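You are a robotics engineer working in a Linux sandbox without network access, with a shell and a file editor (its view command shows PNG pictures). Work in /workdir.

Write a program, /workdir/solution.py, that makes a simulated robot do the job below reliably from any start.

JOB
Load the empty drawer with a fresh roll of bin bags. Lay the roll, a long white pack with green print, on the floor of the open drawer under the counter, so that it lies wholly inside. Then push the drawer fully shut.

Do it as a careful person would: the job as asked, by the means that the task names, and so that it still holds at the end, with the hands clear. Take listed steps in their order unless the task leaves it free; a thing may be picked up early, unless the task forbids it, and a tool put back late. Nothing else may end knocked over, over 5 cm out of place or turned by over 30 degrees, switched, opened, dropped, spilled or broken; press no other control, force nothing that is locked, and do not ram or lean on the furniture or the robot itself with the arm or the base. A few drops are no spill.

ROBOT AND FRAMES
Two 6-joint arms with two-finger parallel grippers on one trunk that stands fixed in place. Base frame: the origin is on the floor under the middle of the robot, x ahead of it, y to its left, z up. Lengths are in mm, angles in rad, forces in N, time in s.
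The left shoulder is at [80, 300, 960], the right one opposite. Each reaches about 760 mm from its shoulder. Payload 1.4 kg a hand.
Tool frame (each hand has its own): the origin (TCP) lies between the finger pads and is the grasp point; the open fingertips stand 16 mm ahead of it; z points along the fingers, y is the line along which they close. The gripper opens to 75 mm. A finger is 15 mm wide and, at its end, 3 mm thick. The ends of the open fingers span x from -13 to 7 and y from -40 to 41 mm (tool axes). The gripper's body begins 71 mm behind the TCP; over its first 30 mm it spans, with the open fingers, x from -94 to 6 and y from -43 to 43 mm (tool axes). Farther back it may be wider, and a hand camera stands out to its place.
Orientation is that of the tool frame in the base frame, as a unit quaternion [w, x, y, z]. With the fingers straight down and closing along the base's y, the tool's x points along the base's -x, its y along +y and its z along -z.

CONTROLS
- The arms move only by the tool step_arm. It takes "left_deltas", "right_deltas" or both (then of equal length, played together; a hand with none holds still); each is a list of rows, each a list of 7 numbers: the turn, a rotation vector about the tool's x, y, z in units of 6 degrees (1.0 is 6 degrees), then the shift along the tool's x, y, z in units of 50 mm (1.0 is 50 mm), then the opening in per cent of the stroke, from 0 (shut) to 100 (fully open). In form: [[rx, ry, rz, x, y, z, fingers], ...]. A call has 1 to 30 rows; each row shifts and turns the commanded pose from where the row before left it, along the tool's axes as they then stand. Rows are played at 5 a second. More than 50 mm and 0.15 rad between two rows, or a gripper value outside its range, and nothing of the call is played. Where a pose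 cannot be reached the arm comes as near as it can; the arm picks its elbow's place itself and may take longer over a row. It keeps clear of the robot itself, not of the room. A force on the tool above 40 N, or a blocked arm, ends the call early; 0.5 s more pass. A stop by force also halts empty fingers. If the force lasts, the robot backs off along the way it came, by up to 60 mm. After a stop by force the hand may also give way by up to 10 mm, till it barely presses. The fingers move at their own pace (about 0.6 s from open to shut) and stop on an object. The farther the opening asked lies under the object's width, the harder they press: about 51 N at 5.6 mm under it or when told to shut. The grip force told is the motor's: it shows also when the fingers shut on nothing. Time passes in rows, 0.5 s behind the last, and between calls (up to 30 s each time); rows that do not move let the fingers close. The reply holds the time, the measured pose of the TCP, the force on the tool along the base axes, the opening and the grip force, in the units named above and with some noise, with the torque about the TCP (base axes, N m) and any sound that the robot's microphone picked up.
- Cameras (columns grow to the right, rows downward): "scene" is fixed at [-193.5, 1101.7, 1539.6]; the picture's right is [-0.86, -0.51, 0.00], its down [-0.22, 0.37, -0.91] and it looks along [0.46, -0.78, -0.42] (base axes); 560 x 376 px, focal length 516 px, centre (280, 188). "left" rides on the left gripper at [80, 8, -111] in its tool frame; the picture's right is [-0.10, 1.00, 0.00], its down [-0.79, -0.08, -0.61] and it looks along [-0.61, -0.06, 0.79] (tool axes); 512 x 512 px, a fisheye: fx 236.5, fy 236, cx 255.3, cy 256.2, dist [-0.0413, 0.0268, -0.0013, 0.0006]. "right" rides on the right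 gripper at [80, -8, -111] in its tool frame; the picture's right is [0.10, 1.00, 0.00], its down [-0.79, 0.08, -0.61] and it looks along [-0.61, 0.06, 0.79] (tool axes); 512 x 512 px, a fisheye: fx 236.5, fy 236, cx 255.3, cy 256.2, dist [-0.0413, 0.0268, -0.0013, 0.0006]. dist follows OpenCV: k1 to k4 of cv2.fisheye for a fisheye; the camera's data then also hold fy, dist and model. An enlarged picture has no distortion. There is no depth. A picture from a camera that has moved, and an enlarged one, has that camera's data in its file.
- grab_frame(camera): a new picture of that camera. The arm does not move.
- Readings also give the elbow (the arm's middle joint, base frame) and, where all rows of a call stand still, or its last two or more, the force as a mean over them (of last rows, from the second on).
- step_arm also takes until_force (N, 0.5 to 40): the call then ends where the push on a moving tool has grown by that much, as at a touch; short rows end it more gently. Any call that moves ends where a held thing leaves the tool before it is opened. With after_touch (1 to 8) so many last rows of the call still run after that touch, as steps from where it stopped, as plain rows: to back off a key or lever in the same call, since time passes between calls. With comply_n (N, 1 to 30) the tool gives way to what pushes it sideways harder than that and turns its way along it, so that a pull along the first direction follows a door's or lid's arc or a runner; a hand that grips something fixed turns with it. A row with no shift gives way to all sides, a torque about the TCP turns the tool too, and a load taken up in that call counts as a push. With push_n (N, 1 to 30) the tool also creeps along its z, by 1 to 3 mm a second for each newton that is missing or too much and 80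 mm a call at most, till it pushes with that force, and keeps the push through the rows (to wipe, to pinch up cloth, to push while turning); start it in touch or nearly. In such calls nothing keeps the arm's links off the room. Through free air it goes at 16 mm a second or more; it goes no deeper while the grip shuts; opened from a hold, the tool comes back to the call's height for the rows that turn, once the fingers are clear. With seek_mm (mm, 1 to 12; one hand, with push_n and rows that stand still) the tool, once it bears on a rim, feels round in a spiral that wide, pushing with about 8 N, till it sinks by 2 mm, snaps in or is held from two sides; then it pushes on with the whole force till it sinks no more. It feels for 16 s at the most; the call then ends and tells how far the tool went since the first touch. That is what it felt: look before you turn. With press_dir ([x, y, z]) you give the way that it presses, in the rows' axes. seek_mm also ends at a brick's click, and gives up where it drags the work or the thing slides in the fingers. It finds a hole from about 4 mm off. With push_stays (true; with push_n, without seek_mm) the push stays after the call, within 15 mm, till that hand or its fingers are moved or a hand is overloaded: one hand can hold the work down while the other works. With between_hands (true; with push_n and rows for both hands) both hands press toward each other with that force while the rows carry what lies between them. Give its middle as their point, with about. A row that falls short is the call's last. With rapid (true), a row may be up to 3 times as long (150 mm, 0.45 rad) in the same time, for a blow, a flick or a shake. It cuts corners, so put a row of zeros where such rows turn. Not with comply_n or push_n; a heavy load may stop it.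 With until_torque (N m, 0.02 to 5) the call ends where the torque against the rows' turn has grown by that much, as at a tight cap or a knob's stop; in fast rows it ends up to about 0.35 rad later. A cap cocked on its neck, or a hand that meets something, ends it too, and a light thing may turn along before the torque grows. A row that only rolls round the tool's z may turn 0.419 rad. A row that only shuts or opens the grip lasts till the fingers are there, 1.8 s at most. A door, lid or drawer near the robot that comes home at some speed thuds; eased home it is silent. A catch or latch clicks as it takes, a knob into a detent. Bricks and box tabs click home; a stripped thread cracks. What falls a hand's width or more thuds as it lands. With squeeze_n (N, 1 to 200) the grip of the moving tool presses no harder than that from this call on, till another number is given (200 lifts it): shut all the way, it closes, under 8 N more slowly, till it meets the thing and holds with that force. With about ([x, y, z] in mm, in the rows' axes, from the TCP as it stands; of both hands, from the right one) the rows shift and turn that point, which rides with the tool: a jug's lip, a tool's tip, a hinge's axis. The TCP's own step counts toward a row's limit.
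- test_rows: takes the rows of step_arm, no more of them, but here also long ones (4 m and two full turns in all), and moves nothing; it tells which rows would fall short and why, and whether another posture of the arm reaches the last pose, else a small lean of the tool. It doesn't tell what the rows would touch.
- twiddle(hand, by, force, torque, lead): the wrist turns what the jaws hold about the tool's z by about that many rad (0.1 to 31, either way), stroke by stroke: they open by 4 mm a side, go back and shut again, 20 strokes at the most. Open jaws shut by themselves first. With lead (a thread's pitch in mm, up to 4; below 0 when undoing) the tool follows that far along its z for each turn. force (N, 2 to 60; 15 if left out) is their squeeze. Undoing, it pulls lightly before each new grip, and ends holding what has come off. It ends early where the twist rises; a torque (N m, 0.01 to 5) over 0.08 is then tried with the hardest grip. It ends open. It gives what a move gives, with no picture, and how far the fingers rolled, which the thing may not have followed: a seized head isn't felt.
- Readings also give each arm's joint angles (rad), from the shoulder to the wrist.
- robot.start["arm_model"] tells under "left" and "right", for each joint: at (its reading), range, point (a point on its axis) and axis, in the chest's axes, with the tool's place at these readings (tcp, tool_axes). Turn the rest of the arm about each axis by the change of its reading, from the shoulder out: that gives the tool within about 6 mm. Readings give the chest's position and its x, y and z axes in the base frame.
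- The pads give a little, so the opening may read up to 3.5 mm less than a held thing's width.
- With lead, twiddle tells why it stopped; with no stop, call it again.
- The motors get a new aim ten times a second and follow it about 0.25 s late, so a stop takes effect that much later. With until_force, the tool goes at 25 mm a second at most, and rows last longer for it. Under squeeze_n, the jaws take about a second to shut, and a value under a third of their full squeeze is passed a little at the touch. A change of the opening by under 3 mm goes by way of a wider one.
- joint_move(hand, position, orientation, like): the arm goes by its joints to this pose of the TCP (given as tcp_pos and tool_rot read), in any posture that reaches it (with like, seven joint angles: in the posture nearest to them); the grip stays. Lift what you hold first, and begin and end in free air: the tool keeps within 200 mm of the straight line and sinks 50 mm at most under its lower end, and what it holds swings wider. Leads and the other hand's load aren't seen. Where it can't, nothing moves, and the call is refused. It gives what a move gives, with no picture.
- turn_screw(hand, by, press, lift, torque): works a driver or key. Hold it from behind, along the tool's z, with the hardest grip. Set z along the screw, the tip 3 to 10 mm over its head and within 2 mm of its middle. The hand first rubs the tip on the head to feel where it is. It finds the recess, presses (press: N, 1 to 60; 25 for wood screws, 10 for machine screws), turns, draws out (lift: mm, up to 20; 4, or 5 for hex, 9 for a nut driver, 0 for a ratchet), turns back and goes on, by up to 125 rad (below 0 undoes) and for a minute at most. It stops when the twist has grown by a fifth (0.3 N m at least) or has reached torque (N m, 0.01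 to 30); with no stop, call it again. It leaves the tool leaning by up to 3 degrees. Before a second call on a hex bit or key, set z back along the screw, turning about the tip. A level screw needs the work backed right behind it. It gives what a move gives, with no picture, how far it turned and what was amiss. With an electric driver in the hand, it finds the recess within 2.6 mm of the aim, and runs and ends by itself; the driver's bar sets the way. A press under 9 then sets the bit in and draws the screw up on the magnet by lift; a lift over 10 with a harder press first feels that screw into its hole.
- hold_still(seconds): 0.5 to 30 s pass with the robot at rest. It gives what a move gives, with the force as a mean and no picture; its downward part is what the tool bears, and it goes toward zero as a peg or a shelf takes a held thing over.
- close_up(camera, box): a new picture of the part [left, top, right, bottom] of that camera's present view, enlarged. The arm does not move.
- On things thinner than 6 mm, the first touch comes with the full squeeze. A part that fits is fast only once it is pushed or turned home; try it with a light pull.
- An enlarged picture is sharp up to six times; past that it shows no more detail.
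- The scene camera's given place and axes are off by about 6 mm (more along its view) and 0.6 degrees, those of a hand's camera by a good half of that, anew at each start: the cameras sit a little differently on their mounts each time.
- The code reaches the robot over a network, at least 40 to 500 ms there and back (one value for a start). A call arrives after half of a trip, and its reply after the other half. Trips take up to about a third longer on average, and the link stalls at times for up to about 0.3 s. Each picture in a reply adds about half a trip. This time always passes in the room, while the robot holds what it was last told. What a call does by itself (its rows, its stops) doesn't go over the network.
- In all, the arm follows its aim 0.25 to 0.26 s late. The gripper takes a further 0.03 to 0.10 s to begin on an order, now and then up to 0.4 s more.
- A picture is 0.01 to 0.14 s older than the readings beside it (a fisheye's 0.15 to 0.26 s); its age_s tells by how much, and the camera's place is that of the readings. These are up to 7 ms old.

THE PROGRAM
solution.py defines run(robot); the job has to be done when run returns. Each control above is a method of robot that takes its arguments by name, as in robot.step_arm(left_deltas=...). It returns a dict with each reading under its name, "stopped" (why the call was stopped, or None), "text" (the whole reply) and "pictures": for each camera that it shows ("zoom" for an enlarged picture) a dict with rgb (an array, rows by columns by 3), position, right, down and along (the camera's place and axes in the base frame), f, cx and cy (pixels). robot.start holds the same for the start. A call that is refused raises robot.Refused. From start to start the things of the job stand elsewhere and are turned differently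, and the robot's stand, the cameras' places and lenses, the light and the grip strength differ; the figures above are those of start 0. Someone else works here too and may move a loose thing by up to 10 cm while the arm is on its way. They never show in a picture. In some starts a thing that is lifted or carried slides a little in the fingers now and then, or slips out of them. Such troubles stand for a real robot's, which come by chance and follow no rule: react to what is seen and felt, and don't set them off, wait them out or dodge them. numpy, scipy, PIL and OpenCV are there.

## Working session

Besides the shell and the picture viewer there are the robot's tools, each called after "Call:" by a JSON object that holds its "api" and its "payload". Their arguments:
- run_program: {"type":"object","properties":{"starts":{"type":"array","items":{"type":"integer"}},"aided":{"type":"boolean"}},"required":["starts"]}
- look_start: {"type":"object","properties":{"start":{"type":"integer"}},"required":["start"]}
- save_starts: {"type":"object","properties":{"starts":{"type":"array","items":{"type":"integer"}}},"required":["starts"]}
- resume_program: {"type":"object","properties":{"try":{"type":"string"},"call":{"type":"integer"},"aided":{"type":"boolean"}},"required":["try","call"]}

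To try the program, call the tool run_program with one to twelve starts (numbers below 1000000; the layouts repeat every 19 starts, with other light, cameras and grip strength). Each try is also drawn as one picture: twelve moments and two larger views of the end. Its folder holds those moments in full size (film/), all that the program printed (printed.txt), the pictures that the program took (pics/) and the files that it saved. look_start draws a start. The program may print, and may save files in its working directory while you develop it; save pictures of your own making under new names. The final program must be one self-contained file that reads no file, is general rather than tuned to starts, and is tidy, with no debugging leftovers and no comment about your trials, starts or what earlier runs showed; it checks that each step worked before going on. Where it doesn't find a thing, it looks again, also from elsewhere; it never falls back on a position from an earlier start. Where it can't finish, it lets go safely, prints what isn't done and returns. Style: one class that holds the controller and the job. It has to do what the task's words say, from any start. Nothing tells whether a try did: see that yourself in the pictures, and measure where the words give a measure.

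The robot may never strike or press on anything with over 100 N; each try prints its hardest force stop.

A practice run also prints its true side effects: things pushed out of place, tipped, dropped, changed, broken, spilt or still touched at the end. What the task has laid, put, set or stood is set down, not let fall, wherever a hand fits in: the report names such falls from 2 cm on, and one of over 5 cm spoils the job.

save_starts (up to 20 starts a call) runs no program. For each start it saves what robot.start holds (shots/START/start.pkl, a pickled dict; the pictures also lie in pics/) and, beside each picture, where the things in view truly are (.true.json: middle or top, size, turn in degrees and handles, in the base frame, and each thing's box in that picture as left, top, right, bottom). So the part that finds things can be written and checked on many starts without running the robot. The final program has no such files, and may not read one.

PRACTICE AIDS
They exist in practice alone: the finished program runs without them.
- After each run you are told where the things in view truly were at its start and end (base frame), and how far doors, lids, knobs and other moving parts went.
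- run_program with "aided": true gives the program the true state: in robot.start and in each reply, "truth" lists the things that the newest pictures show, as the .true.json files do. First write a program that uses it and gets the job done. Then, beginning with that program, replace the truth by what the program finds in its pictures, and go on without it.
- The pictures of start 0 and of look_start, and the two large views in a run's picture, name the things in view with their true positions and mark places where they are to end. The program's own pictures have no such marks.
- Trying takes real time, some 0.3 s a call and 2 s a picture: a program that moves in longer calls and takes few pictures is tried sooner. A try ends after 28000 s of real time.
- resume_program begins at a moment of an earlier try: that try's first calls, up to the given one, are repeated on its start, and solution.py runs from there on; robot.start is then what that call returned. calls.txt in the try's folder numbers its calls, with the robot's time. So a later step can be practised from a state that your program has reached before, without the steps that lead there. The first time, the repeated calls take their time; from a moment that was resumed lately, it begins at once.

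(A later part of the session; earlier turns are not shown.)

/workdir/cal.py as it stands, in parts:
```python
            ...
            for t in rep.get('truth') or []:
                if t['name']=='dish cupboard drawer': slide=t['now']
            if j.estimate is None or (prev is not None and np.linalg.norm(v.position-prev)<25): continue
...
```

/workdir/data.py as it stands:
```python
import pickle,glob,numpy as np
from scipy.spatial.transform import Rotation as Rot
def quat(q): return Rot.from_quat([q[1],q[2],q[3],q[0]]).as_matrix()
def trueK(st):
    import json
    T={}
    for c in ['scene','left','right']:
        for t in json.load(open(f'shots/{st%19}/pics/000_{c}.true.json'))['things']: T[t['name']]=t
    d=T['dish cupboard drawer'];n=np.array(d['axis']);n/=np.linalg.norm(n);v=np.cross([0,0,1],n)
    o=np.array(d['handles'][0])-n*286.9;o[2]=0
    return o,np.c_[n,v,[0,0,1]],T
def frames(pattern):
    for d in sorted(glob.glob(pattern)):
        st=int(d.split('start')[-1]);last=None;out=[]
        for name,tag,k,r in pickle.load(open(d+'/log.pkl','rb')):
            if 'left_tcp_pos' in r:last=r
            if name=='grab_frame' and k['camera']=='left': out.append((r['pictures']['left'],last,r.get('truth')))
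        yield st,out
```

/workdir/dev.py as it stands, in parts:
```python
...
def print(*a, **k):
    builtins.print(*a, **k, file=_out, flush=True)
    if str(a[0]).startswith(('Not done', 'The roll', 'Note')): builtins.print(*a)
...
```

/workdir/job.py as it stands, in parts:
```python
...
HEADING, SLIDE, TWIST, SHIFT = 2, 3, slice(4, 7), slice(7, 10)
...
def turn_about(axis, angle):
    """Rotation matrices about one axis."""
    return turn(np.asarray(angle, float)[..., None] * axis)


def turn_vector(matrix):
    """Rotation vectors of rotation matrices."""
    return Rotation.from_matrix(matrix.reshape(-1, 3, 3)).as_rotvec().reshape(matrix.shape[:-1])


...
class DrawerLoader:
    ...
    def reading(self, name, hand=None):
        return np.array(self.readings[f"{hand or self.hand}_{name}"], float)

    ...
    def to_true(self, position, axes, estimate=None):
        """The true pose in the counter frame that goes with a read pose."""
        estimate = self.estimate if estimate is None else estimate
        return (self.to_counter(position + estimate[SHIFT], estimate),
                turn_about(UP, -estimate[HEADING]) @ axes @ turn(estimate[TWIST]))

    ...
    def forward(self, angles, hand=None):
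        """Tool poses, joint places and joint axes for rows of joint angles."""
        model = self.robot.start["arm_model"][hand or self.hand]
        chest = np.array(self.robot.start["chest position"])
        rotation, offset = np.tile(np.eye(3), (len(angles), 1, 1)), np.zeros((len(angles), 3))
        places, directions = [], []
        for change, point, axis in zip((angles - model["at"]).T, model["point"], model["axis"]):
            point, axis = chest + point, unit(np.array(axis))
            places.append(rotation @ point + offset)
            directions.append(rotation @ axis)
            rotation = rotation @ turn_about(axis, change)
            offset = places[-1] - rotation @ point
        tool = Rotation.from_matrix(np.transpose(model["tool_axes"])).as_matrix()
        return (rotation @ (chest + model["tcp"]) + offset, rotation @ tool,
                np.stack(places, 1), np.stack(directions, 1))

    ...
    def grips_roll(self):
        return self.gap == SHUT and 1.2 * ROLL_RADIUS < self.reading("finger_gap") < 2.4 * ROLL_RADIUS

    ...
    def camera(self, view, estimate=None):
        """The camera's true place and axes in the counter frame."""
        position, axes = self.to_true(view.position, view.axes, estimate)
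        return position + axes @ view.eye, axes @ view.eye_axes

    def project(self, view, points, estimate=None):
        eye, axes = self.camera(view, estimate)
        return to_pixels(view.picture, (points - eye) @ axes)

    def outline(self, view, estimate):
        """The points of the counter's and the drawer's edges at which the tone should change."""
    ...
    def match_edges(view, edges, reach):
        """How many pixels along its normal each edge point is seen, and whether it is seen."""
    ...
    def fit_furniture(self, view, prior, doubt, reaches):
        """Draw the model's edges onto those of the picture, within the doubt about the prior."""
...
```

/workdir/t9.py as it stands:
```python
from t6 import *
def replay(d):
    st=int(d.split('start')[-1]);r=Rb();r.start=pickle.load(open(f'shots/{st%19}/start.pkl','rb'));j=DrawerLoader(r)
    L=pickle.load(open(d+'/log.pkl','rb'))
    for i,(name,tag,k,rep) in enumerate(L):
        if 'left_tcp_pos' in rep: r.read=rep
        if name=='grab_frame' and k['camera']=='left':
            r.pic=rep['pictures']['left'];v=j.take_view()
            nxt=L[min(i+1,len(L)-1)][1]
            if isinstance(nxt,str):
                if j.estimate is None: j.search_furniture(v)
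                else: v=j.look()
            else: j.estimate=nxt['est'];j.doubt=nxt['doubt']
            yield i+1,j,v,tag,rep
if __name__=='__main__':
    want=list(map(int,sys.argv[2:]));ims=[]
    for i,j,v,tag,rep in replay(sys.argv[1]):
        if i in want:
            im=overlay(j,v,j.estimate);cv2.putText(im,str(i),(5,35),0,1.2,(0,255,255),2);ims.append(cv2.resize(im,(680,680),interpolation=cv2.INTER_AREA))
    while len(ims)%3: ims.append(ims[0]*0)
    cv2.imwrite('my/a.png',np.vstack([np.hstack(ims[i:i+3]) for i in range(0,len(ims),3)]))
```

```bash
cd /workdir && export OMP_NUM_THREADS=1 OPENBLAS_NUM_THREADS=1 && cat t6.py t3.py cal.py | head -90; cat > t15.py <<'E'
from t9 import *
import glob
for d in sorted(glob.glob('runs/'+sys.argv[1])):
    st=int(d.split('start')[-1]);o,K,_=trueK(st);print('==',d)
    for i,j,v,tag,rep in replay(d):
        dr=[t for t in rep.get('truth') or [] if t['name']=='dish cupboard drawer']
        e=j.estimate.copy()
        eye,ax=j.camera(v)
        t=e.copy();t[:2]=o[:2];t[2]=np.arctan2(K[1,0],K[0,0])%(2*np.pi);t[3]=dr[0]['now'] if dr else e[3]
        # start from the same camera pose
        p,R=j.to_true(v.position,v.axes,e);t[TWIST]=turn_vector(v.axes.T@K@R);t[SHIFT]=K@p+o-v.position
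        f=j.fit_furniture(v,t,np.diag(np.r_[.01,.01,1e-4,.1,.1,.1,.1,20,20,20]**2),(16,10,6,4,3))
        if f.matched>50:
            x=f.estimate;sd=np.sqrt(np.diag(f.doubt))
            print(i,f.matched,'twist',np.degrees(x[TWIST]).round(1),'base',np.degrees(v.axes@x[TWIST]).round(1),'shift',x[SHIFT].round(1),'sd',np.degrees(sd[TWIST]).round(1),sd[SHIFT].round(1),'q',j.reading('joint angles').round(1)[[0,1,3,4,5,6]])
E
python3 t15.py '006_*'
```

```text
from job import *
from data import *
import time,sys,job
np.set_printoptions(suppress=True,precision=1,linewidth=200)
class Rb:
    def hold_still(s,seconds): return s.read
    def grab_frame(s,camera): return {'pictures':{camera:s.pic}}
def overlay(j,v,e):
    im=np.ascontiguousarray(np.asarray(v.picture['rgb'])[...,::-1]);im=cv2.resize(im,None,fx=2,fy=2)
    ed=j.outline(v,e)
    if len(ed.points):
        off,seen=j.match_edges(v,ed,4)
        for p,s,o in zip(ed.pixels,seen,off): cv2.circle(im,tuple((p*2+.5).round().astype(int)),2,(0,255,0) if s and abs(o)<2 else (255,0,0) if s else (0,0,255),-1)
    return im
if __name__=='__main__':
  for st,fr in frames(sys.argv[1]):
    r=Rb();r.start=pickle.load(open(f'shots/{st}/start.pkl','rb'));o,K,T=trueK(st)
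    j=DrawerLoader(r);r.pic,r.read,_=fr[0]
    ff=j.fit_furniture;ims=[]
    def f(view,prior,d,re):
        x=ff(view,prior,d,re);print(prior[:4]*[1,1,57.3,1],x.matched,x.good,getattr(x,'on_drawer',0),x.matched and x.estimate[:4]*[1,1,57.3,1]);ims.append(overlay(j,view,x.estimate if x.matched else prior));return x
    j.fit_furniture=f
    v=j.take_view();print(st,j.search_furniture(v),'true',o,np.degrees(np.arctan2(K[1,0],K[0,0])),j.white*100,j.warmth)
    t=cv2.resize(cv2.applyColorMap(np.clip(v.tone*200+20,0,255).astype(np.uint8),cv2.COLORMAP_JET),None,fx=2,fy=2)
    cv2.imwrite('my/a.png',np.hstack([ims[0],t]))
from job import *
from data import *
import time
np.set_printoptions(suppress=True,precision=2,linewidth=200)
class Rb: pass
def make(st):
    r=Rb();r.start=pickle.load(open(f'shots/{st}/start.pkl','rb'))
    j=DrawerLoader(r);o,K,T=trueK(st)
    j.estimate=np.r_[o[:2],np.arctan2(K[1,0],K[0,0]),280,np.zeros(6)]
    return j,T
if __name__=='__main__':
  for st in [0,1,2,3,5,9,11,12,13,15,17]:
    j,T=make(st);t=time.time()
    v,z,az,lean,roll=grid([-230,-180,-130,150],[775],np.radians(np.arange(-75,76,15)),np.radians([20,35,50,60,70,80]),np.radians(np.arange(-120,121,30)))
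    R=turn_about(UP,np.pi+az)@turn_about(ALONG,-lean)@FINGERS_DOWN@turn_about(UP,roll)
    S=[];C=[]
    for slide,du in [(280,30),(280,0),(140,0),(0,0)]:
        p=np.c_[np.full(len(v),slide+FRONT_FACE+du),v,z]-R@FINGERTIP
        s,c=j.assess(p,R,0,slide);S.append(s);C.append(c)
    S=np.array(S);C=np.array(C);G=np.minimum(S*100,C)
    def show(g):
        b=g.argmax();return '%5.1f v%4d az%4d lean%3d roll%4d n>15:%3d'%(g[b],v[b],*np.degrees([az[b],lean[b],roll[b]]).round(),(g>15).sum())
    print(st,'const',show(G.min(0)),'| start',show(G[:2].min(0)),'| end',show(G[3]),'%.1f'%(time.time()-t))
from t9 import *
from scipy.sparse import lil_matrix
NAMES='cu cr cl inset zhi zlo face back pw ptop pbot rim bw bbot'.split()
P0=np.array([0,-302,305,8,901,889,-36,-53,277,872,735,842,247,745.])
def boxes(P,slide):
    cu,cr,cl,inset,zhi,zlo,face,back,pw,ptop,pbot,rim,bw,bbot=P;back=back+slide
    return [(WARM,(-620,cr,880),(cu-inset,cl,910)),(WARM,(-620,cr,zlo),(cu,cl,zhi)),
        (WARM,(back,-pw,pbot),(slide+face,pw,ptop)),
        (WHITE,(-500,-bw,bbot),(back,bw,768)),(WHITE,(-500,-bw,bbot),(back,-235,rim)),(WHITE,(-500,235,bbot),(back,bw,rim)),(WHITE,(back-12,-bw,bbot),(back,bw,rim)),
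        (WHITE,(-620,-1065,0),(-2,cr,908)),(UNKNOWN,(0,-1040,720),(65,-330,790)),(UNKNOWN,(-600,-305,0),(face,300,732)),(UNKNOWN,(-600,-305,0),(-53,-250,880)),(UNKNOWN,(-600,250,0),(-53,305,880))]
def points(P,slide,ref):
    out=[];tan=[];ids=[]
    for b,((_,low,high),(_,l0,h0)) in enumerate(zip(boxes(P,slide)[:7],boxes(ref,slide))):
        for axis,ends in product(range(3),product((0,1),repeat=2)):
            run=np.arange(l0[axis]+8,h0[axis]-4,12.);e=np.zeros((len(run),3));e[:,axis]=run
            for o,end in zip(np.delete(range(3),axis),ends): e[:,o]=(low,high)[end][o]
            out+=list(e);tan+=[np.eye(3)[axis]]*len(run);ids+=[b*1000+axis*100+ends[0]*10+ends[1]]*len(run)
    return np.array(out),np.array(tan),np.array(ids)
def edges(j,v,est,P):
    B=boxes(P,est[3]);pts,tan,ids=points(P,est[3],P)
    J=np.stack([points(P+d,est[3],P)[0]-pts for d in np.eye(len(P))],2)
    eye,_=j.camera(v,est);rays,dist=unit(pts-eye),np.linalg.norm(pts-eye,axis=1);ac=unit(np.cross(rays,tan))
    a,ad=first_hit(B,eye,rays+.002*ac);b,bd=first_hit(B,eye,rays-.002*ac);px=j.project(v,pts,est)
    n=unit((j.project(v,pts+tan,est)-px)[:,::-1]*[1,-1]);n*=np.sign(((j.project(v,pts+ac,est)-px)*n).sum(1))[:,None]
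    k=(abs(a-b)>.1)&(pts[:,0]>-450)&(abs(np.minimum(ad,bd)-dist)<10)&(sample(v.free,px[:,None])[:,0]>.99)
    return SimpleNamespace(points=pts[k],pixels=px[k],normals=n[k],ahead=a[k],behind=b[k],J=J[k],ids=ids[k])
if __name__=='__main__':
    V=[];runs=sorted(sum((glob.glob('runs/'+p) for p in sys.argv[1:]),[]))
    for ri,d in enumerate(runs):
        st=int(d.split('start')[-1]);o,K,_=trueK(st);slide=280;prev=None
        for i,j,v,tag,rep in replay(d):
            for t in rep.get('truth') or []:
                if t['name']=='dish cupboard drawer': slide=t['now']
            if j.estimate is None or (prev is not None and np.linalg.norm(v.position-prev)<25): continue
            prev=v.position
            # same camera pose as the run's estimate, in the true frame
            e=np.r_[o[:2],np.arctan2(K[1,0],K[0,0]),slide,np.zeros(6)];p,R=j.to_true(v.position,v.axes)
            e[TWIST]=turn_vector(v.axes.T@K@R);e[SHIFT]=K@p+o-v.position
            V.append(SimpleNamespace(run=ri,i=i,j=j,v=v,e=e))
    print(len(V),'views');P=P0.copy();nP=len(P);nR=len(runs);M=np.zeros((nR,6))
    SV=np.r_[[.014]*3,[2.5]*3];SR=np.r_[[.05]*3,[4]*3]
    for reach in (10,8,6,4,4,4):
== runs/006_start11
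4 201 twist [ 0.3 -2.7  1. ] base [ 0.3 -2.7 -1. ] shift [-13.    3.5  12.5] sd [0.5 0.5 0.2] [2.5 3.3 3.8] q [-0.   0.   1.3  1.3  1.6 -0. ]
6 201 twist [ 0.3 -2.7  1. ] base [ 0.3 -2.7 -1. ] shift [-13.    3.5  12.6] sd [0.5 0.5 0.2] [2.5 3.3 3.8] q [-0.   0.   1.3  1.3  1.6 -0. ]
9 111 twist [-1.8 -2.1  1.4] base [ 0.9 -2.9 -0.5] shift [-16.5   4.3  10.8] sd [0.5 0.4 0.5] [7.1 6.8 2.8] q [-0.2  0.6  1.3  0.5  1.3 -0.8]
14 64 twist [-1.4 -1.7  1.4] base [ 0.6 -2.5 -0.6] shift [-13.7  10.4   8.9] sd [1.5 0.5 1.9] [10.2 11.6 13.1] q [-0.1  0.9  0.9  0.5  1.2 -0.8]
29 88 twist [-1.3 -1.7 -0.9] base [-0.9 -1.3 -1.7] shift [-14.9   6.    5.5] sd [0.9 1.5 0.9] [ 5.  18.2  2.6] q [ 0.8  0.9  2.2  0.1  2.8 -0.5]
== runs/006_start15
4 168 twist [ 1.7 -6.4 -1.2] base [-2.1 -6.4  0.1] shift [-1.3  1.6  3.8] sd [0.9 0.5 0.4] [2.2 5.3 7. ] q [ 0.   0.   1.3  1.3  1.6 -0. ]
6 167 twist [ 1.7 -6.4 -1.2] base [-2.1 -6.4  0.1] shift [-1.1  1.7  3.9] sd [0.9 0.5 0.4] [2.2 5.3 7. ] q [ 0.   0.   1.3  1.3  1.6 -0. ]
9 169 twist [-3.  -5.2 -1.2] base [-1.2 -6.   1. ] shift [ 2.1 -2.4  8.6] sd [1.4 0.4 0.3] [3.2 2.8 7.7] q [ 0.   0.2  1.4  1.2  1.6 -0.7]
14 104 twist [-2.6 -4.4 -0.4] base [-1.  -5.   0.4] shift [ 5.  -4.2  3.6] sd [1.5 0.5 0.8] [ 1.7  0.9 10.7] q [-0.   0.4  1.6  1.   1.5 -0.7]
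30 132 twist [-1.1 -2.6 -5.4] base [-5.7 -1.8  1.3] shift [-23.2  -3.2 -17.2] sd [0.4 0.3 0.2] [4.5 4.7 1. ] q [ 1.2  1.1  1.2  1.3  2.5 -0.7]
34 106 twist [-3.3 -1.2 -5.1] base [-4.9 -3.7 -0.2] shift [-18.3   0.6  -5.3] sd [0.9 0.8 0.2] [5.4 8.4 2.1] q [ 0.8  0.7  1.9  0.3  2.6 -1.5]
== runs/006_start17
4 216 twist [-0.1  2.4 -1.8] base [-0.9  2.4  1.6] shift [ -1.   -5.9 -15.8] sd [0.6 0.4 0.2] [3.  3.2 4.2] q [-0.   0.   1.3  1.3  1.6  0. ]
6 213 twist [-0.1  2.4 -1.8] base [-0.9  2.4  1.6] shift [ -1.   -6.  -15.6] sd [0.6 0.4 0.2] [3.  3.2 4.3] q [-0.   0.   1.3  1.3  1.6  0. ]
9 202 twist [ 1.8  2.5 -2.6] base [-0.3  3.6  1.8] shift [  3.6  -2.7 -10.1] sd [0.3 0.3 0.2] [0.9 0.8 3.1] q [ 0.1  0.4  1.2  1.   1.3 -0.7]
14 79 twist [ 1.6  2.6 -2.2] base [0.1 3.4 1.6] shift [ 5.6 -1.9 -9. ] sd [0.9 0.7 1.1] [5.  3.7 9.3] q [ 0.1  0.5  1.3  0.8  1.4 -0.7]
30 80 twist [ 0.9  4.3 -0. ] base [0.9 1.2 4.1] shift [  3.5 -13.6  -1.1] sd [0.4 1.6 0.5] [10.4 14.5  1.8] q [1.2 1.2 1.  1.1 2.8 0.1]
34 57 twist [2.2 0.1 1.1] base [ 0.2  2.4 -0.2] shift [ 15.3   1.8 -11.9] sd [2.3 1.2 1.3] [15.2 13.9  4. ] q [ 0.8  0.8  1.7 -0.2  2.7 -0.8]
39 76 twist [3.3 1.  1.2] base [1.2 2.1 2.8] shift [14.9 -8.  -6.5] sd [1.7 1.3 0.4] [ 1.3 11.6  3. ] q [ 0.8  1.   1.7  0.3  2.8 -1.1]
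== runs/006_start2
4 203 twist [ 1.1 -0.8 -2.1] base [-2.1 -0.8  1.1] shift [1.3 0.7 5.1] sd [0.6 0.4 0.3] [4.1 5.7 2.6] q [-0.   0.   1.2  1.3  1.6 -0. ]
6 201 twist [ 1.1 -0.8 -2.1] base [-2.  -0.8  1.1] shift [1.6 0.4 5.3] sd [0.6 0.4 0.3] [4.2 5.7 2.6] q [-0.   0.   1.2  1.3  1.6 -0. ]
9 127 twist [-0.7 -1.1 -1.9] base [-1.5 -0.9  1.4] shift [1.8 0.6 6. ] sd [0.4 0.5 0.5] [1.6 1.8 3.7] q [-0.6  0.6  1.   1.   1.1 -1.4]
11 128 twist [-0.7 -1.1 -1.9] base [-1.5 -0.9  1.4] shift [1.8 0.6 5.9] sd [0.4 0.5 0.5] [1.6 1.8 3.7] q [-0.6  0.6  1.   1.   1.1 -1.4]
14 115 twist [-0.9 -1.  -1.9] base [-1.5 -0.8  1.5] shift [0.1 2.8 6.6] sd [0.4 0.5 0.5] [10.   9.6  3.5] q [-0.6  0.7  1.   1.   1.  -1.4]
19 56 twist [-0.7 -1.1 -2.1] base [-1.8 -0.7  1.5] shift [ 1.2 -0.6  3.4] sd [1.2 0.6 2.1] [12.4 14.  10.9] q [-0.5  0.8  1.   0.8  1.  -1.3]
== runs/006_start4
4 200 twist [1.6 3.6 0.3] base [-1.2  3.6 -1.1] shift [  0.1  -1.1 -10. ] sd [0.5 0.4 0.3] [3.8 5.1 2.4] q [-0.   0.   1.3  1.3  1.6 -0. ]
6 199 twist [1.7 3.6 0.3] base [-1.3  3.6 -1.1] shift [ -0.2  -0.7 -10.1] sd [0.5 0.4 0.3] [3.7 5.1 2.4] q [-0.   0.   1.3  1.3  1.6 -0. ]
9 135 twist [ 3.2 -1.  -1.8] base [-3.1  2.  -0.8] shift [  3.9  -3.  -10. ] sd [0.3 0.5 0.5] [1.7 1.7 3.5] q [-0.7  0.7  0.9  1.1  1.  -1.4]
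11 134 twist [ 3.2 -1.  -1.8] base [-3.1  2.  -0.8] shift [  3.8  -2.9 -10.1] sd [0.3 0.5 0.5] [1.7 1.7 3.5] q [-0.7  0.7  0.9  1.1  1.  -1.4]
14 177 twist [ 3.6 -1.4 -1.6] base [-3.6  2.  -0.7] shift [  2.9  -2.4 -12.4] sd [0.4 0.5 0.5] [1.7 1.6 3.8] q [-0.7  0.7  0.8  1.2  1.1 -1.5]
19 99 twist [ 3.  -1.1 -1. ] base [-2.8  1.7 -0.8] shift [ 1.4 -0.3 -8.8] sd [0.9 0.6 1. ] [3.3 2.8 9.4] q [-0.7  0.8  1.   0.9  1.2 -1.5]
== runs/006_start9
4 194 twist [-3.   1.2  2.5] base [ 3.8  1.2 -0.6] shift [ 0.3  0.2 -2.1] sd [0.7 0.7 0.3] [3.7 4.3 2.8] q [ 0.   0.   1.3  1.3  1.6 -0. ]
6 192 twist [-2.9  1.3  2.5] base [ 3.8  1.2 -0.6] shift [ 0.6  0.3 -1.9] sd [0.7 0.7 0.3] [3.7 4.3 2.7] q [ 0.   0.   1.3  1.3  1.6 -0. ]
9 97 twist [-1.6  2.8  1.6] base [3.5 0.9 0.1] shift [ 0.3  2.6 -2.3] sd [0.4 0.6 0.6] [8.  8.5 2.5] q [ 0.   0.5  1.1  0.9  1.4 -0.6]
14 74 twist [-1.9  2.8  2.3] base [ 4.1  0.5 -0.2] shift [3.  1.9 1.8] sd [1.3 0.6 0.9] [7.  6.9 8.4] q [ 0.   0.7  1.1  0.7  1.4 -0.6]
24 51 twist [-1.5  3.   1.8] base [ 3.8  0.6 -0. ] shift [ 3.5 -2.  -4.7] sd [1.2 0.5 1.4] [12.7 12.   1.2] q [ 0.2  0.4  1.7  0.4  1.4 -0.6]
29 79 twist [-4.6  1.1  2.9] base [ 3.  -1.3 -4.4] shift [2.1 9.2 8.1] sd [0.5 0.5 0.2] [11.  11.5  1.4] q [ 1.   0.9  1.9  1.   2.3 -0.2]
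```

```bash
cd /workdir && export OMP_NUM_THREADS=1 OPENBLAS_NUM_THREADS=1 && cat > t16.py <<'E'
from t9 import *
import glob
OUTP=[]
for d in sorted(glob.glob('runs/00[2-6]_*')):
    st=int(d.split('start')[-1]);o,K,_=trueK(st);prev=None;slide=280
    for i,j,v,tag,rep in replay(d):
        for t in rep.get('truth') or []:
            if t['name']=='dish cupboard drawer': slide=t['now']
        if j.estimate is None or (prev is not None and np.linalg.norm(v.position-prev)<10): continue
        prev=v.position
        e=j.estimate.copy();t=e.copy();t[:2]=o[:2];t[2]=np.arctan2(K[1,0],K[0,0])%(2*np.pi);t[3]=slide
        p,R=j.to_true(v.position,v.axes,e);t[TWIST]=turn_vector(v.axes.T@K@R);t[SHIFT]=K@p+o-v.position
        S=np.r_[.01,.01,1e-4,.1,.1,.1,.1,20,20,20]
        f=j.fit_furniture(v,t,np.diag(S**2),(16,10,6,4,3))
        if f.matched>45 and f.good:
            x=f.estimate;ed=j.outline(v,x);off,seen=j.match_edges(v,ed,3);seen&=abs(off)<2
            Jm=np.stack([((j.project(v,ed.points,x+np.eye(10)[k]*h)-ed.pixels)*ed.normals).sum(1)/h for k,h in zip(range(4,10),[1e-3]*3+[.1]*3)],1)[seen]
            q=j.reading('joint angles');pos,ax,pl,di=j.forward(q[None])
            OUTP.append(dict(d=d,i=i,x=x[4:],J=Jm,off=off[seen],q=q,pos=v.position,axes=v.axes,pl=pl[0],di=di[0],fk=pos[0]-v.position,eye=v.eye,gap=j.reading('finger_gap')))
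pickle.dump(OUTP,open('views.pkl','wb'));print(len(OUTP))
E
time python3 t16.py; cat > t17.py <<'E'
from job import *
import pickle
np.set_printoptions(suppress=True,precision=1,linewidth=200)
V=pickle.load(open('views.pkl','rb'));runs=sorted({v['d'] for v in V})
print('fk err',np.abs([v['fk'] for v in V]).max(0))
def mount(v):
    # rotation about the camera (tool axes), shift (tool axes)
    A=np.zeros((6,6));A[:3,:3]=np.eye(3);A[3:,:3]=v['axes']@np.cross(np.eye(3),-v['eye']).T;A[3:,3:]=v['axes'];return A
def joints(v): return np.vstack([v['axes'].T@v['di'].T,np.cross(v['di'],v['pos']-v['pl']).T])[:,[0,1,3,4,5,6]]
def toolc(v): return np.eye(6)
def armc(v):
    A=np.eye(6);Z=turn_about(v['di'][0],v['q'][0]);A[:3,:3]=v['axes'].T@Z;A[3:,3:]=Z;return A
SM=np.r_[[.006]*3,[2.5]*3]
for name,fn,S in [('tool',toolc,np.r_[[.05]*3,[7]*3]),('arm',armc,np.r_[[.05]*3,[7]*3]),('joints',joints,np.full(6,.04))]:
    tot=[];print(name)
    for d in runs:
        W=[v for v in V if v['d']==d]
        if len(W)<3: continue
        A=[];b=[]
        for v in W:
            M=np.hstack([fn(v),mount(v)]);A.append(.3*v['J']@M);b.append(.3*(v['J']@v['x']+v['off']))
        p=np.linalg.lstsq(np.vstack(A+[np.diag(1/np.r_[S,SM])]),np.concatenate(b+[np.zeros(12)]),rcond=None)[0]
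        rms=[np.sqrt(np.mean((a@p-c)**2))/.3 for a,c in zip(A,b)];tot+=rms
        if name=='joints': print('  ',d[5:],np.degrees(p[:6]),np.degrees(p[6:9]),p[9:],np.array(rms))
    print('  mean px',np.mean(tot),np.percentile(tot,[50,90,100]))
E
python3 t17.py
```

```text
142
fk err [0.6 0.9 0.8]
tool
  mean px 2.098888793142827 [1.5 4.2 8.6]
arm
  mean px 1.3205607478692358 [1.  2.4 9.5]
joints
   002_start0 [-1.8  0.6  0.6  0.  -4.8  0.1] [ 0.   0.  -0.2] [ 1.4  4.9 -1.8] [0.6 0.7 1.3 0.5]
   003_start13 [ 1.   1.9 -2.5  4.8  1.3 -3.7] [ 0.2 -1.2  0.1] [-5.3 -0.5  2.1] [0.6 1.2 0.8 1.4 1.3 1. ]
   003_start14 [-0.3  0.   1.2  0.4 -0.9  3.3] [-0.1 -0.8 -0.2] [-4.4  3.  -3.1] [0.8 0.9 0.8 1.6 1.  0.6]
   003_start2 [ 0.5  0.4 -0.8 -0.3 -0.5  2.3] [ 0.1 -0.1 -0.2] [-0.6  2.8 -2.4] [0.5 0.6 0.7 0.5 0.7 0.7]
   003_start3 [ 0.8 -1.2  2.4 -1.9  2.7  2.3] [-0.  -0.3 -0. ] [ 0.9 -0.  -4.7] [0.9 0.6 0.7 0.9 0.9 0.5]
   003_start5 [ 0.7 -0.8  1.8 -2.5  0.9 -2.2] [ 0.3 -0.4  0.2] [-0.2 -4.2 -3.7] [1.  0.9 0.8 1.5 1.  0.6]
   003_start7 [ 0.3 -0.8  1.3 -2.  -0.3 -1.5] [ 0.4 -0.2  0.2] [ 0.2 -2.8 -5.1] [0.8 0.8 0.6 1.1 1.  0.6]
   004_start0 [-1.7  1.6 -1.7  1.3 -5.2  0.3] [-0.5 -0.1 -0.1] [4.8 2.2 0.8] [1.1 1.  0.6 0.7 0.6 0.5 0.7 0.5 0.7 0.6 0.6 1.  1.9 1.  0.8 0.8 0.9 0.9 0.9 1.  0.7]
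   005_start1 [-0.5 -0.2 -0.6  2.8 -0.9  2. ] [ 0.   0.1 -0.4] [-4.6  9.   9.6] [1.1 1.  0.9 1.3 1.7 1.2 1.5 1.4]
   005_start11 [-0.3 -1.4  0.8 -1.1  0.4 -1.2] [ 0.2 -0.9  0.2] [ 7.8 -4.  -7.7] [0.9 1.4 1.1 0.4 0.9 0.8 0.8 0.9]
   005_start13 [ 0.9  0.9 -1.1  3.1  1.1 -3.6] [ 0.4 -0.1  0. ] [-5.9  0.7  1. ] [0.9 0.8 0.7 0.9 1.9 0.5 0.5 0.9 1.2 0.9]
   005_start2 [-0.1 -0.3  0.9 -1.5 -1.   2. ] [-0.1 -0.  -0.1] [-1.1  2.2 -4.6] [0.6 0.7 0.8 0.8]
   005_start3 [ 0.6 -0.2  0.9 -1.1  2.1  2.1] [-0.2 -0.3 -0.1] [ 2.7  2.3 -1.9] [0.7 1.  0.9 0.6 0.6 0.9 0.9 0.5 0.9 1.5 2.2 1.2 1.7]
   005_start5 [ 0.3 -0.3  1.  -1.8  0.4 -2.6] [ 0.2 -0.1  0.1] [-4.7 -1.4 -1.7] [0.6 0.8 1.1 1.  1.4 0.7 1.9]
   006_start11 [-0.1 -1.7  2.2 -2.2  0.5 -0.9] [ 0.2 -1.1  0.1] [ 7.6 -2.6 -8.7] [1.1 1.2 1.2 1. ]
   006_start15 [-0.2  0.7  3.5 -8.4 -1.2  1.5] [-0.2  0.1  0.2] [  4.5  -5.9 -25.1] [2.9 1.9 1.8 3.  1.9 1.9]
   006_start17 [-0.   2.7 -4.4  4.7 -0.2  1.8] [ 0.1  0.4 -0.1] [ 0.2  0.6 11.8] [1.1 0.9 0.7 2.  1.4 1.9]
   006_start2 [-0.   0.1  0.8 -1.7 -1.   2.2] [-0.1 -0.1 -0.1] [-1.1  2.2 -6.3] [0.7 0.6 0.9 0.6 1. ]
   006_start4 [-0.3  2.6 -1.7  2.8 -2.  -0.5] [ 0.2  0.1 -0.2] [-1.2  5.3 -0.4] [0.6 0.7 0.5 0.6 0.8]
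   006_start9 [ 1.9  1.  -1.7  1.6  3.4 -0.8] [ 0.3  0.4 -0.2] [2.1 6.5 3.6] [0.7 0.7 1.1 1.2 1.3]
  mean px 0.9840012223265562 [0.9 1.6 3. ]
real	1m14.400s
user	1m13.578s
sys	0m0.486s
```

```bash
cd /workdir && export OMP_NUM_THREADS=1 OPENBLAS_NUM_THREADS=1 && cat > t18.py <<'E'
from job import *
import pickle
from scipy.optimize import minimize
np.set_printoptions(suppress=True,precision=1,linewidth=200)
V=pickle.load(open('views.pkl','rb'))
for v in V:
    v['st']=int(v['d'].split('start')[-1])
    H=.09*v['J'].T@v['J']+np.diag(1/np.r_[[.3]*3,[80]*3]**2);v['C']=np.linalg.inv(H);v['y']=v['x']+v['C']@(.09*v['J'].T@v['off'])
starts=sorted({v['st'] for v in V})
def mount(v):
    A=np.zeros((6,6));A[:3,:3]=np.eye(3);A[3:,:3]=v['axes']@np.cross(np.eye(3),-v['eye']).T;A[3:,3:]=v['axes'];return A
def joints(v): return np.vstack([v['axes'].T@v['di'].T,np.cross(v['di'],v['pos']-v['pl']).T])[:,[0,1,3,4,5,6]]
def armc(v):
    A=np.eye(6);Z=turn_about(v['di'][0],v['q'][0]);A[:3,:3]=v['axes'].T@Z;A[3:,3:]=Z;return A
R_=np.r_[1,1,1,0,0,0][:,None];d=np.radians(1)
groups=[('J%d'%k,lambda v,k=k:joints(v)[:,[k]]*d) for k in range(6)]+[('R%d'%k,lambda v,k=k:(R_*joints(v))[:,[k]]*d) for k in range(6)]
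groups+=[('mrot',lambda v:mount(v)[:,:3]*d),('mshift',lambda v:mount(v)[:,3:]),('bxy',lambda v:np.eye(6)[:,3:5]),('bz',lambda v:np.eye(6)[:,5:]),('axy',lambda v:armc(v)[:,3:5]),('arot',lambda v:armc(v)[:,:3]*d)]
import scipy.linalg as sl
B={}
for s in starts:
    W=[v for v in V if v['st']==s]
    Ks=[]
    for n,f in groups:
        A=np.vstack([f(v) for v in W]);Ks.append(A@A.T)
    Q=np.array([v['q'] for v in W]);D2=((Q[:,None]-Q)**2).sum(2)
    G=np.exp(-D2/2/1.0)
    Ks+=[np.kron(G,np.diag([d*d]*3+[0]*3)),np.kron(G,np.diag([0]*3+[1]*3)),np.kron(np.eye(len(W)),np.diag([d*d]*3+[0]*3)),np.kron(np.eye(len(W)),np.diag([0]*3+[1]*3))]
    B[s]=np.array(Ks),sl.block_diag(*[v['C'] for v in W]),np.concatenate([v['y'] for v in W])
names=[n for n,_ in groups]+['grot','gshift','nrot','nshift']
def nll(p,mask):
    w=np.exp(2*p)*mask;t=0;g=np.zeros(len(p))
    for Ks,C,y in B.values():
        S=np.tensordot(w,Ks,1)+C;Si=np.linalg.inv(S);a=Si@y
        t+=.5*(y@a+np.linalg.slogdet(S)[1]);g+=w*np.tensordot(Ks,Si-np.outer(a,a),2)
    return t,g
for title,off in [('all',()),('noJ',('J',)),('noR',('R','arot')),('R only',('J','a','g'))]:
    mask=np.array([not n.startswith(off) if off else True for n in names])
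    r=minimize(nll,np.zeros(len(names)),args=(mask,),jac=True,method='L-BFGS-B',bounds=[(-4,4)]*len(names))
    print(title,round(r.fun,1),' '.join('%s %.1f'%(n,np.exp(x)) for n,x,m in zip(names,r.x,mask) if m))
for s in (15,17,0,13):
    print(s)
    for v in V:
        if v['st']==s and np.sqrt(np.diag(v['C']))[3:].max()<9:
            Z=turn_about(v['di'][0],v['q'][0]);print('  rot(arm)',np.degrees(Z.T@v['axes']@v['y'][:3]),'shift(arm)',Z.T@v['y'][3:],np.sqrt(np.diag(v['C']))[3:],'q',v['q'][[0,1,3,4,5,6]])
E
time python3 t18.py
```

```text
all -1112.2 J0 0.3 J1 0.0 J2 0.0 J3 2.4 J4 1.8 J5 0.0 R0 0.4 R1 0.0 R2 0.0 R3 0.0 R4 0.3 R5 2.3 mrot 0.2 mshift 1.7 bxy 8.0 bz 3.3 axy 0.1 arot 0.4 grot 0.2 gshift 1.9 nrot 0.0 nshift 0.8
noJ -1070.8 R0 0.6 R1 1.4 R2 1.4 R3 1.4 R4 2.0 R5 2.2 mrot 0.2 mshift 4.5 bxy 2.0 bz 3.2 axy 0.0 arot 0.4 grot 0.2 gshift 3.8 nrot 0.0 nshift 0.6
noR -1106.4 J0 0.5 J1 0.2 J2 0.0 J3 2.4 J4 1.8 J5 2.3 mrot 0.2 mshift 2.4 bxy 7.6 bz 2.5 axy 0.0 grot 0.2 gshift 1.9 nrot 0.0 nshift 0.7
R only -973.1 R0 0.8 R1 1.4 R2 1.4 R3 1.4 R4 2.0 R5 2.2 mrot 0.2 mshift 4.9 bxy 3.9 bz 4.7 nrot 0.1 nshift 2.0
15
  rot(arm) [-1.9 -6.3  0.2] shift(arm) [-1.3  0.4  5.5] [2.1 4.8 6.2] q [ 0.   0.   1.3  1.3  1.6 -0. ]
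  rot(arm) [-0.9 -6.2  1. ] shift(arm) [ 1.4 -3.1  9.6] [3.4 3.1 7.6] q [ 0.   0.2  1.4  1.2  1.6 -0.7]
  rot(arm) [-0.3 -5.8  1.4] shift(arm) [ -3.8 -22.4 -17.1] [4.8 4.8 1. ] q [ 1.2  1.1  1.2  1.3  2.5 -0.7]
  rot(arm) [-0.7 -5.9 -0. ] shift(arm) [-11.3 -13.1  -5. ] [3.8 5.6 1.3] q [ 0.8  0.7  1.9  0.3  2.6 -1.5]
17
  rot(arm) [-1.   2.4  1.6] shift(arm) [ -0.7  -5.6 -16.4] [2.6 2.8 3.7] q [-0.   0.   1.3  1.3  1.6  0. ]
  rot(arm) [-0.6  3.6  1.8] shift(arm) [  3.7  -2.5 -10.2] [0.8 0.8 2.9] q [ 0.1  0.4  1.2  1.   1.3 -0.7]
0
  rot(arm) [-4.   0.9 -0.6] shift(arm) [-1.8  0.2 -4.1] [3.1 3.6 3. ] q [-0.   0.2  1.   1.5  1.6 -0. ]
  rot(arm) [-3.6  1.  -1.6] shift(arm) [ 0.1  0.9 -6.9] [2.5 4.9 5. ] q [-0.   0.   1.   1.3  1.6 -0. ]
  rot(arm) [-3.7  1.6 -0. ] shift(arm) [-1.4  1.1 -4.5] [1.5 2.7 2.1] q [ 0.2  0.3  1.1  1.3  1.5 -0.1]
  rot(arm) [-3.9  1.1 -0.9] shift(arm) [ 0.9  4.2 -3.5] [1.6 1.6 3.1] q [-0.   0.3  1.3  0.9  1.4 -0.7]
  rot(arm) [-3.8  0.9 -0.9] shift(arm) [-1.6  0.3 -3.8] [2.9 3.3 2.8] q [-0.  -0.   1.3  1.3  1.6 -0. ]
  rot(arm) [-3.9  1.1 -0.2] shift(arm) [ 1.4  5.2 -3.9] [2.2 1.7 4.2] q [ 0.   0.6  1.   1.1  1.4 -0.7]
  rot(arm) [-4.   1.2 -0.5] shift(arm) [ 2.8  2.7 -4.4] [1.9 1.8 3.6] q [ 0.   0.6  1.   1.1  1.4 -0.7]
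  rot(arm) [-3.9  1.3 -0.5] shift(arm) [ 2.4  2.  -5.7] [2.  1.6 3.7] q [ 0.1  0.6  1.1  1.   1.4 -0.7]
  rot(arm) [-4.   1.3 -0.4] shift(arm) [ 2.6  2.3 -4.8] [1.8 1.7 3.4] q [ 0.   0.6  1.   1.1  1.4 -0.7]
  rot(arm) [-3.9  1.3 -0.5] shift(arm) [ 2.5  2.1 -5. ] [1.9 1.6 3.4] q [ 0.1  0.6  1.1  1.   1.4 -0.7]
  rot(arm) [-4.   1.3 -0.4] shift(arm) [ 2.8  2.5 -5.3] [1.9 1.8 3.4] q [ 0.   0.6  1.   1.1  1.4 -0.7]
  rot(arm) [-3.9  1.3 -0.5] shift(arm) [ 2.6  1.9 -5.2] [1.9 1.6 3.5] q [ 0.1  0.6  1.1  1.   1.4 -0.7]
  rot(arm) [-4.   1.3 -0.4] shift(arm) [ 2.7  2.4 -4.8] [1.8 1.8 3.4] q [ 0.   0.6  1.   1.1  1.4 -0.7]
  rot(arm) [-3.7  1.2 -0.4] shift(arm) [-2.9  2.  -7.4] [7.3 8.  0.8] q [ 0.4  0.6  1.1  1.   1.6 -0.4]
  rot(arm) [-4.1  0.1  5.7] shift(arm) [-3.8 -2.  -9.8] [1.  6.  1.1] q [1.2 1.  1.4 1.1 2.5 0.1]
13
  rot(arm) [ 1.8  2.2 -4.1] shift(arm) [-3.6 -1.1 -2. ] [2.4 3.9 2.6] q [-0.3  0.   1.3  1.5  1.5 -0.3]
  rot(arm) [ 1.7  2.6 -4.4] shift(arm) [-1.4 -4.9 -1.5] [2.1 3.4 2.2] q [-0.4  0.3  1.   1.5  1.5 -0.3]
  rot(arm) [ 1.5  2.4 -4.2] shift(arm) [-0.7  0.9 -0.2] [2.2 2.3 2.6] q [-0.   0.1  1.4  1.4  1.5 -0.2]
  rot(arm) [ 2.4  2.4 -3.8] shift(arm) [-6.5 -6.9 -5.5] [1.2 2.1 2.2] q [-0.6  0.2  1.2  1.3  1.5 -0.3]
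  rot(arm) [ 2.5  2.9 -3.7] shift(arm) [0.9 3.3 3.3] [3.2 3.5 7.6] q [ 0.4 -0.1  1.8  1.   1.6 -0.1]
  rot(arm) [ 2.6  2.7 -3.5] shift(arm) [ 0.9 -4.2 -3. ] [1.5 1.7 1.1] q [-0.3  0.2  1.4  0.9  1.5 -0.2]
  rot(arm) [ 2.6  2.6 -3.4] shift(arm) [-3.2  2.1 -2.9] [2.8 2.5 2.9] q [-0.   0.   1.3  1.3  1.6 -0. ]
  rot(arm) [ 2.2  2.3 -4.1] shift(arm) [-0.9 -6.7 -3.6] [0.9 2.  2.8] q [-0.7  0.6  1.   1.1  1.3 -0.7]
  rot(arm) [ 1.3  2.8 -3.8] shift(arm) [-3.  -2.9 -6. ] [2.3 1.9 6.4] q [-0.7  0.4  1.2  1.1  1.4 -0.6]
  rot(arm) [ 1.8  3.3 -4.2] shift(arm) [ 1.9 -6.3 -2.9] [1.7 1.7 1.5] q [-0.4  0.6  1.2  1.   1.6 -0.3]
  rot(arm) [ 2.   2.7 -4. ] shift(arm) [-1.8 -4.5 -1.6] [1.3 2.1 3.1] q [-0.6  0.4  1.3  1.1  1.4 -0.6]
  rot(arm) [ 1.6  2.9 -3.8] shift(arm) [-2.3 -3.  -4.7] [2.2 1.6 6.1] q [-0.6  0.5  1.4  0.8  1.5 -0.5]
  rot(arm) [ 2.1  3.7 -3.7] shift(arm) [-4.  -2.2 -2.4] [8.6 3.3 1. ] q [-0.2  0.7  1.   1.1  1.8  0.1]
real	0m4.212s
user	0m4.079s
sys	0m0.133s
```

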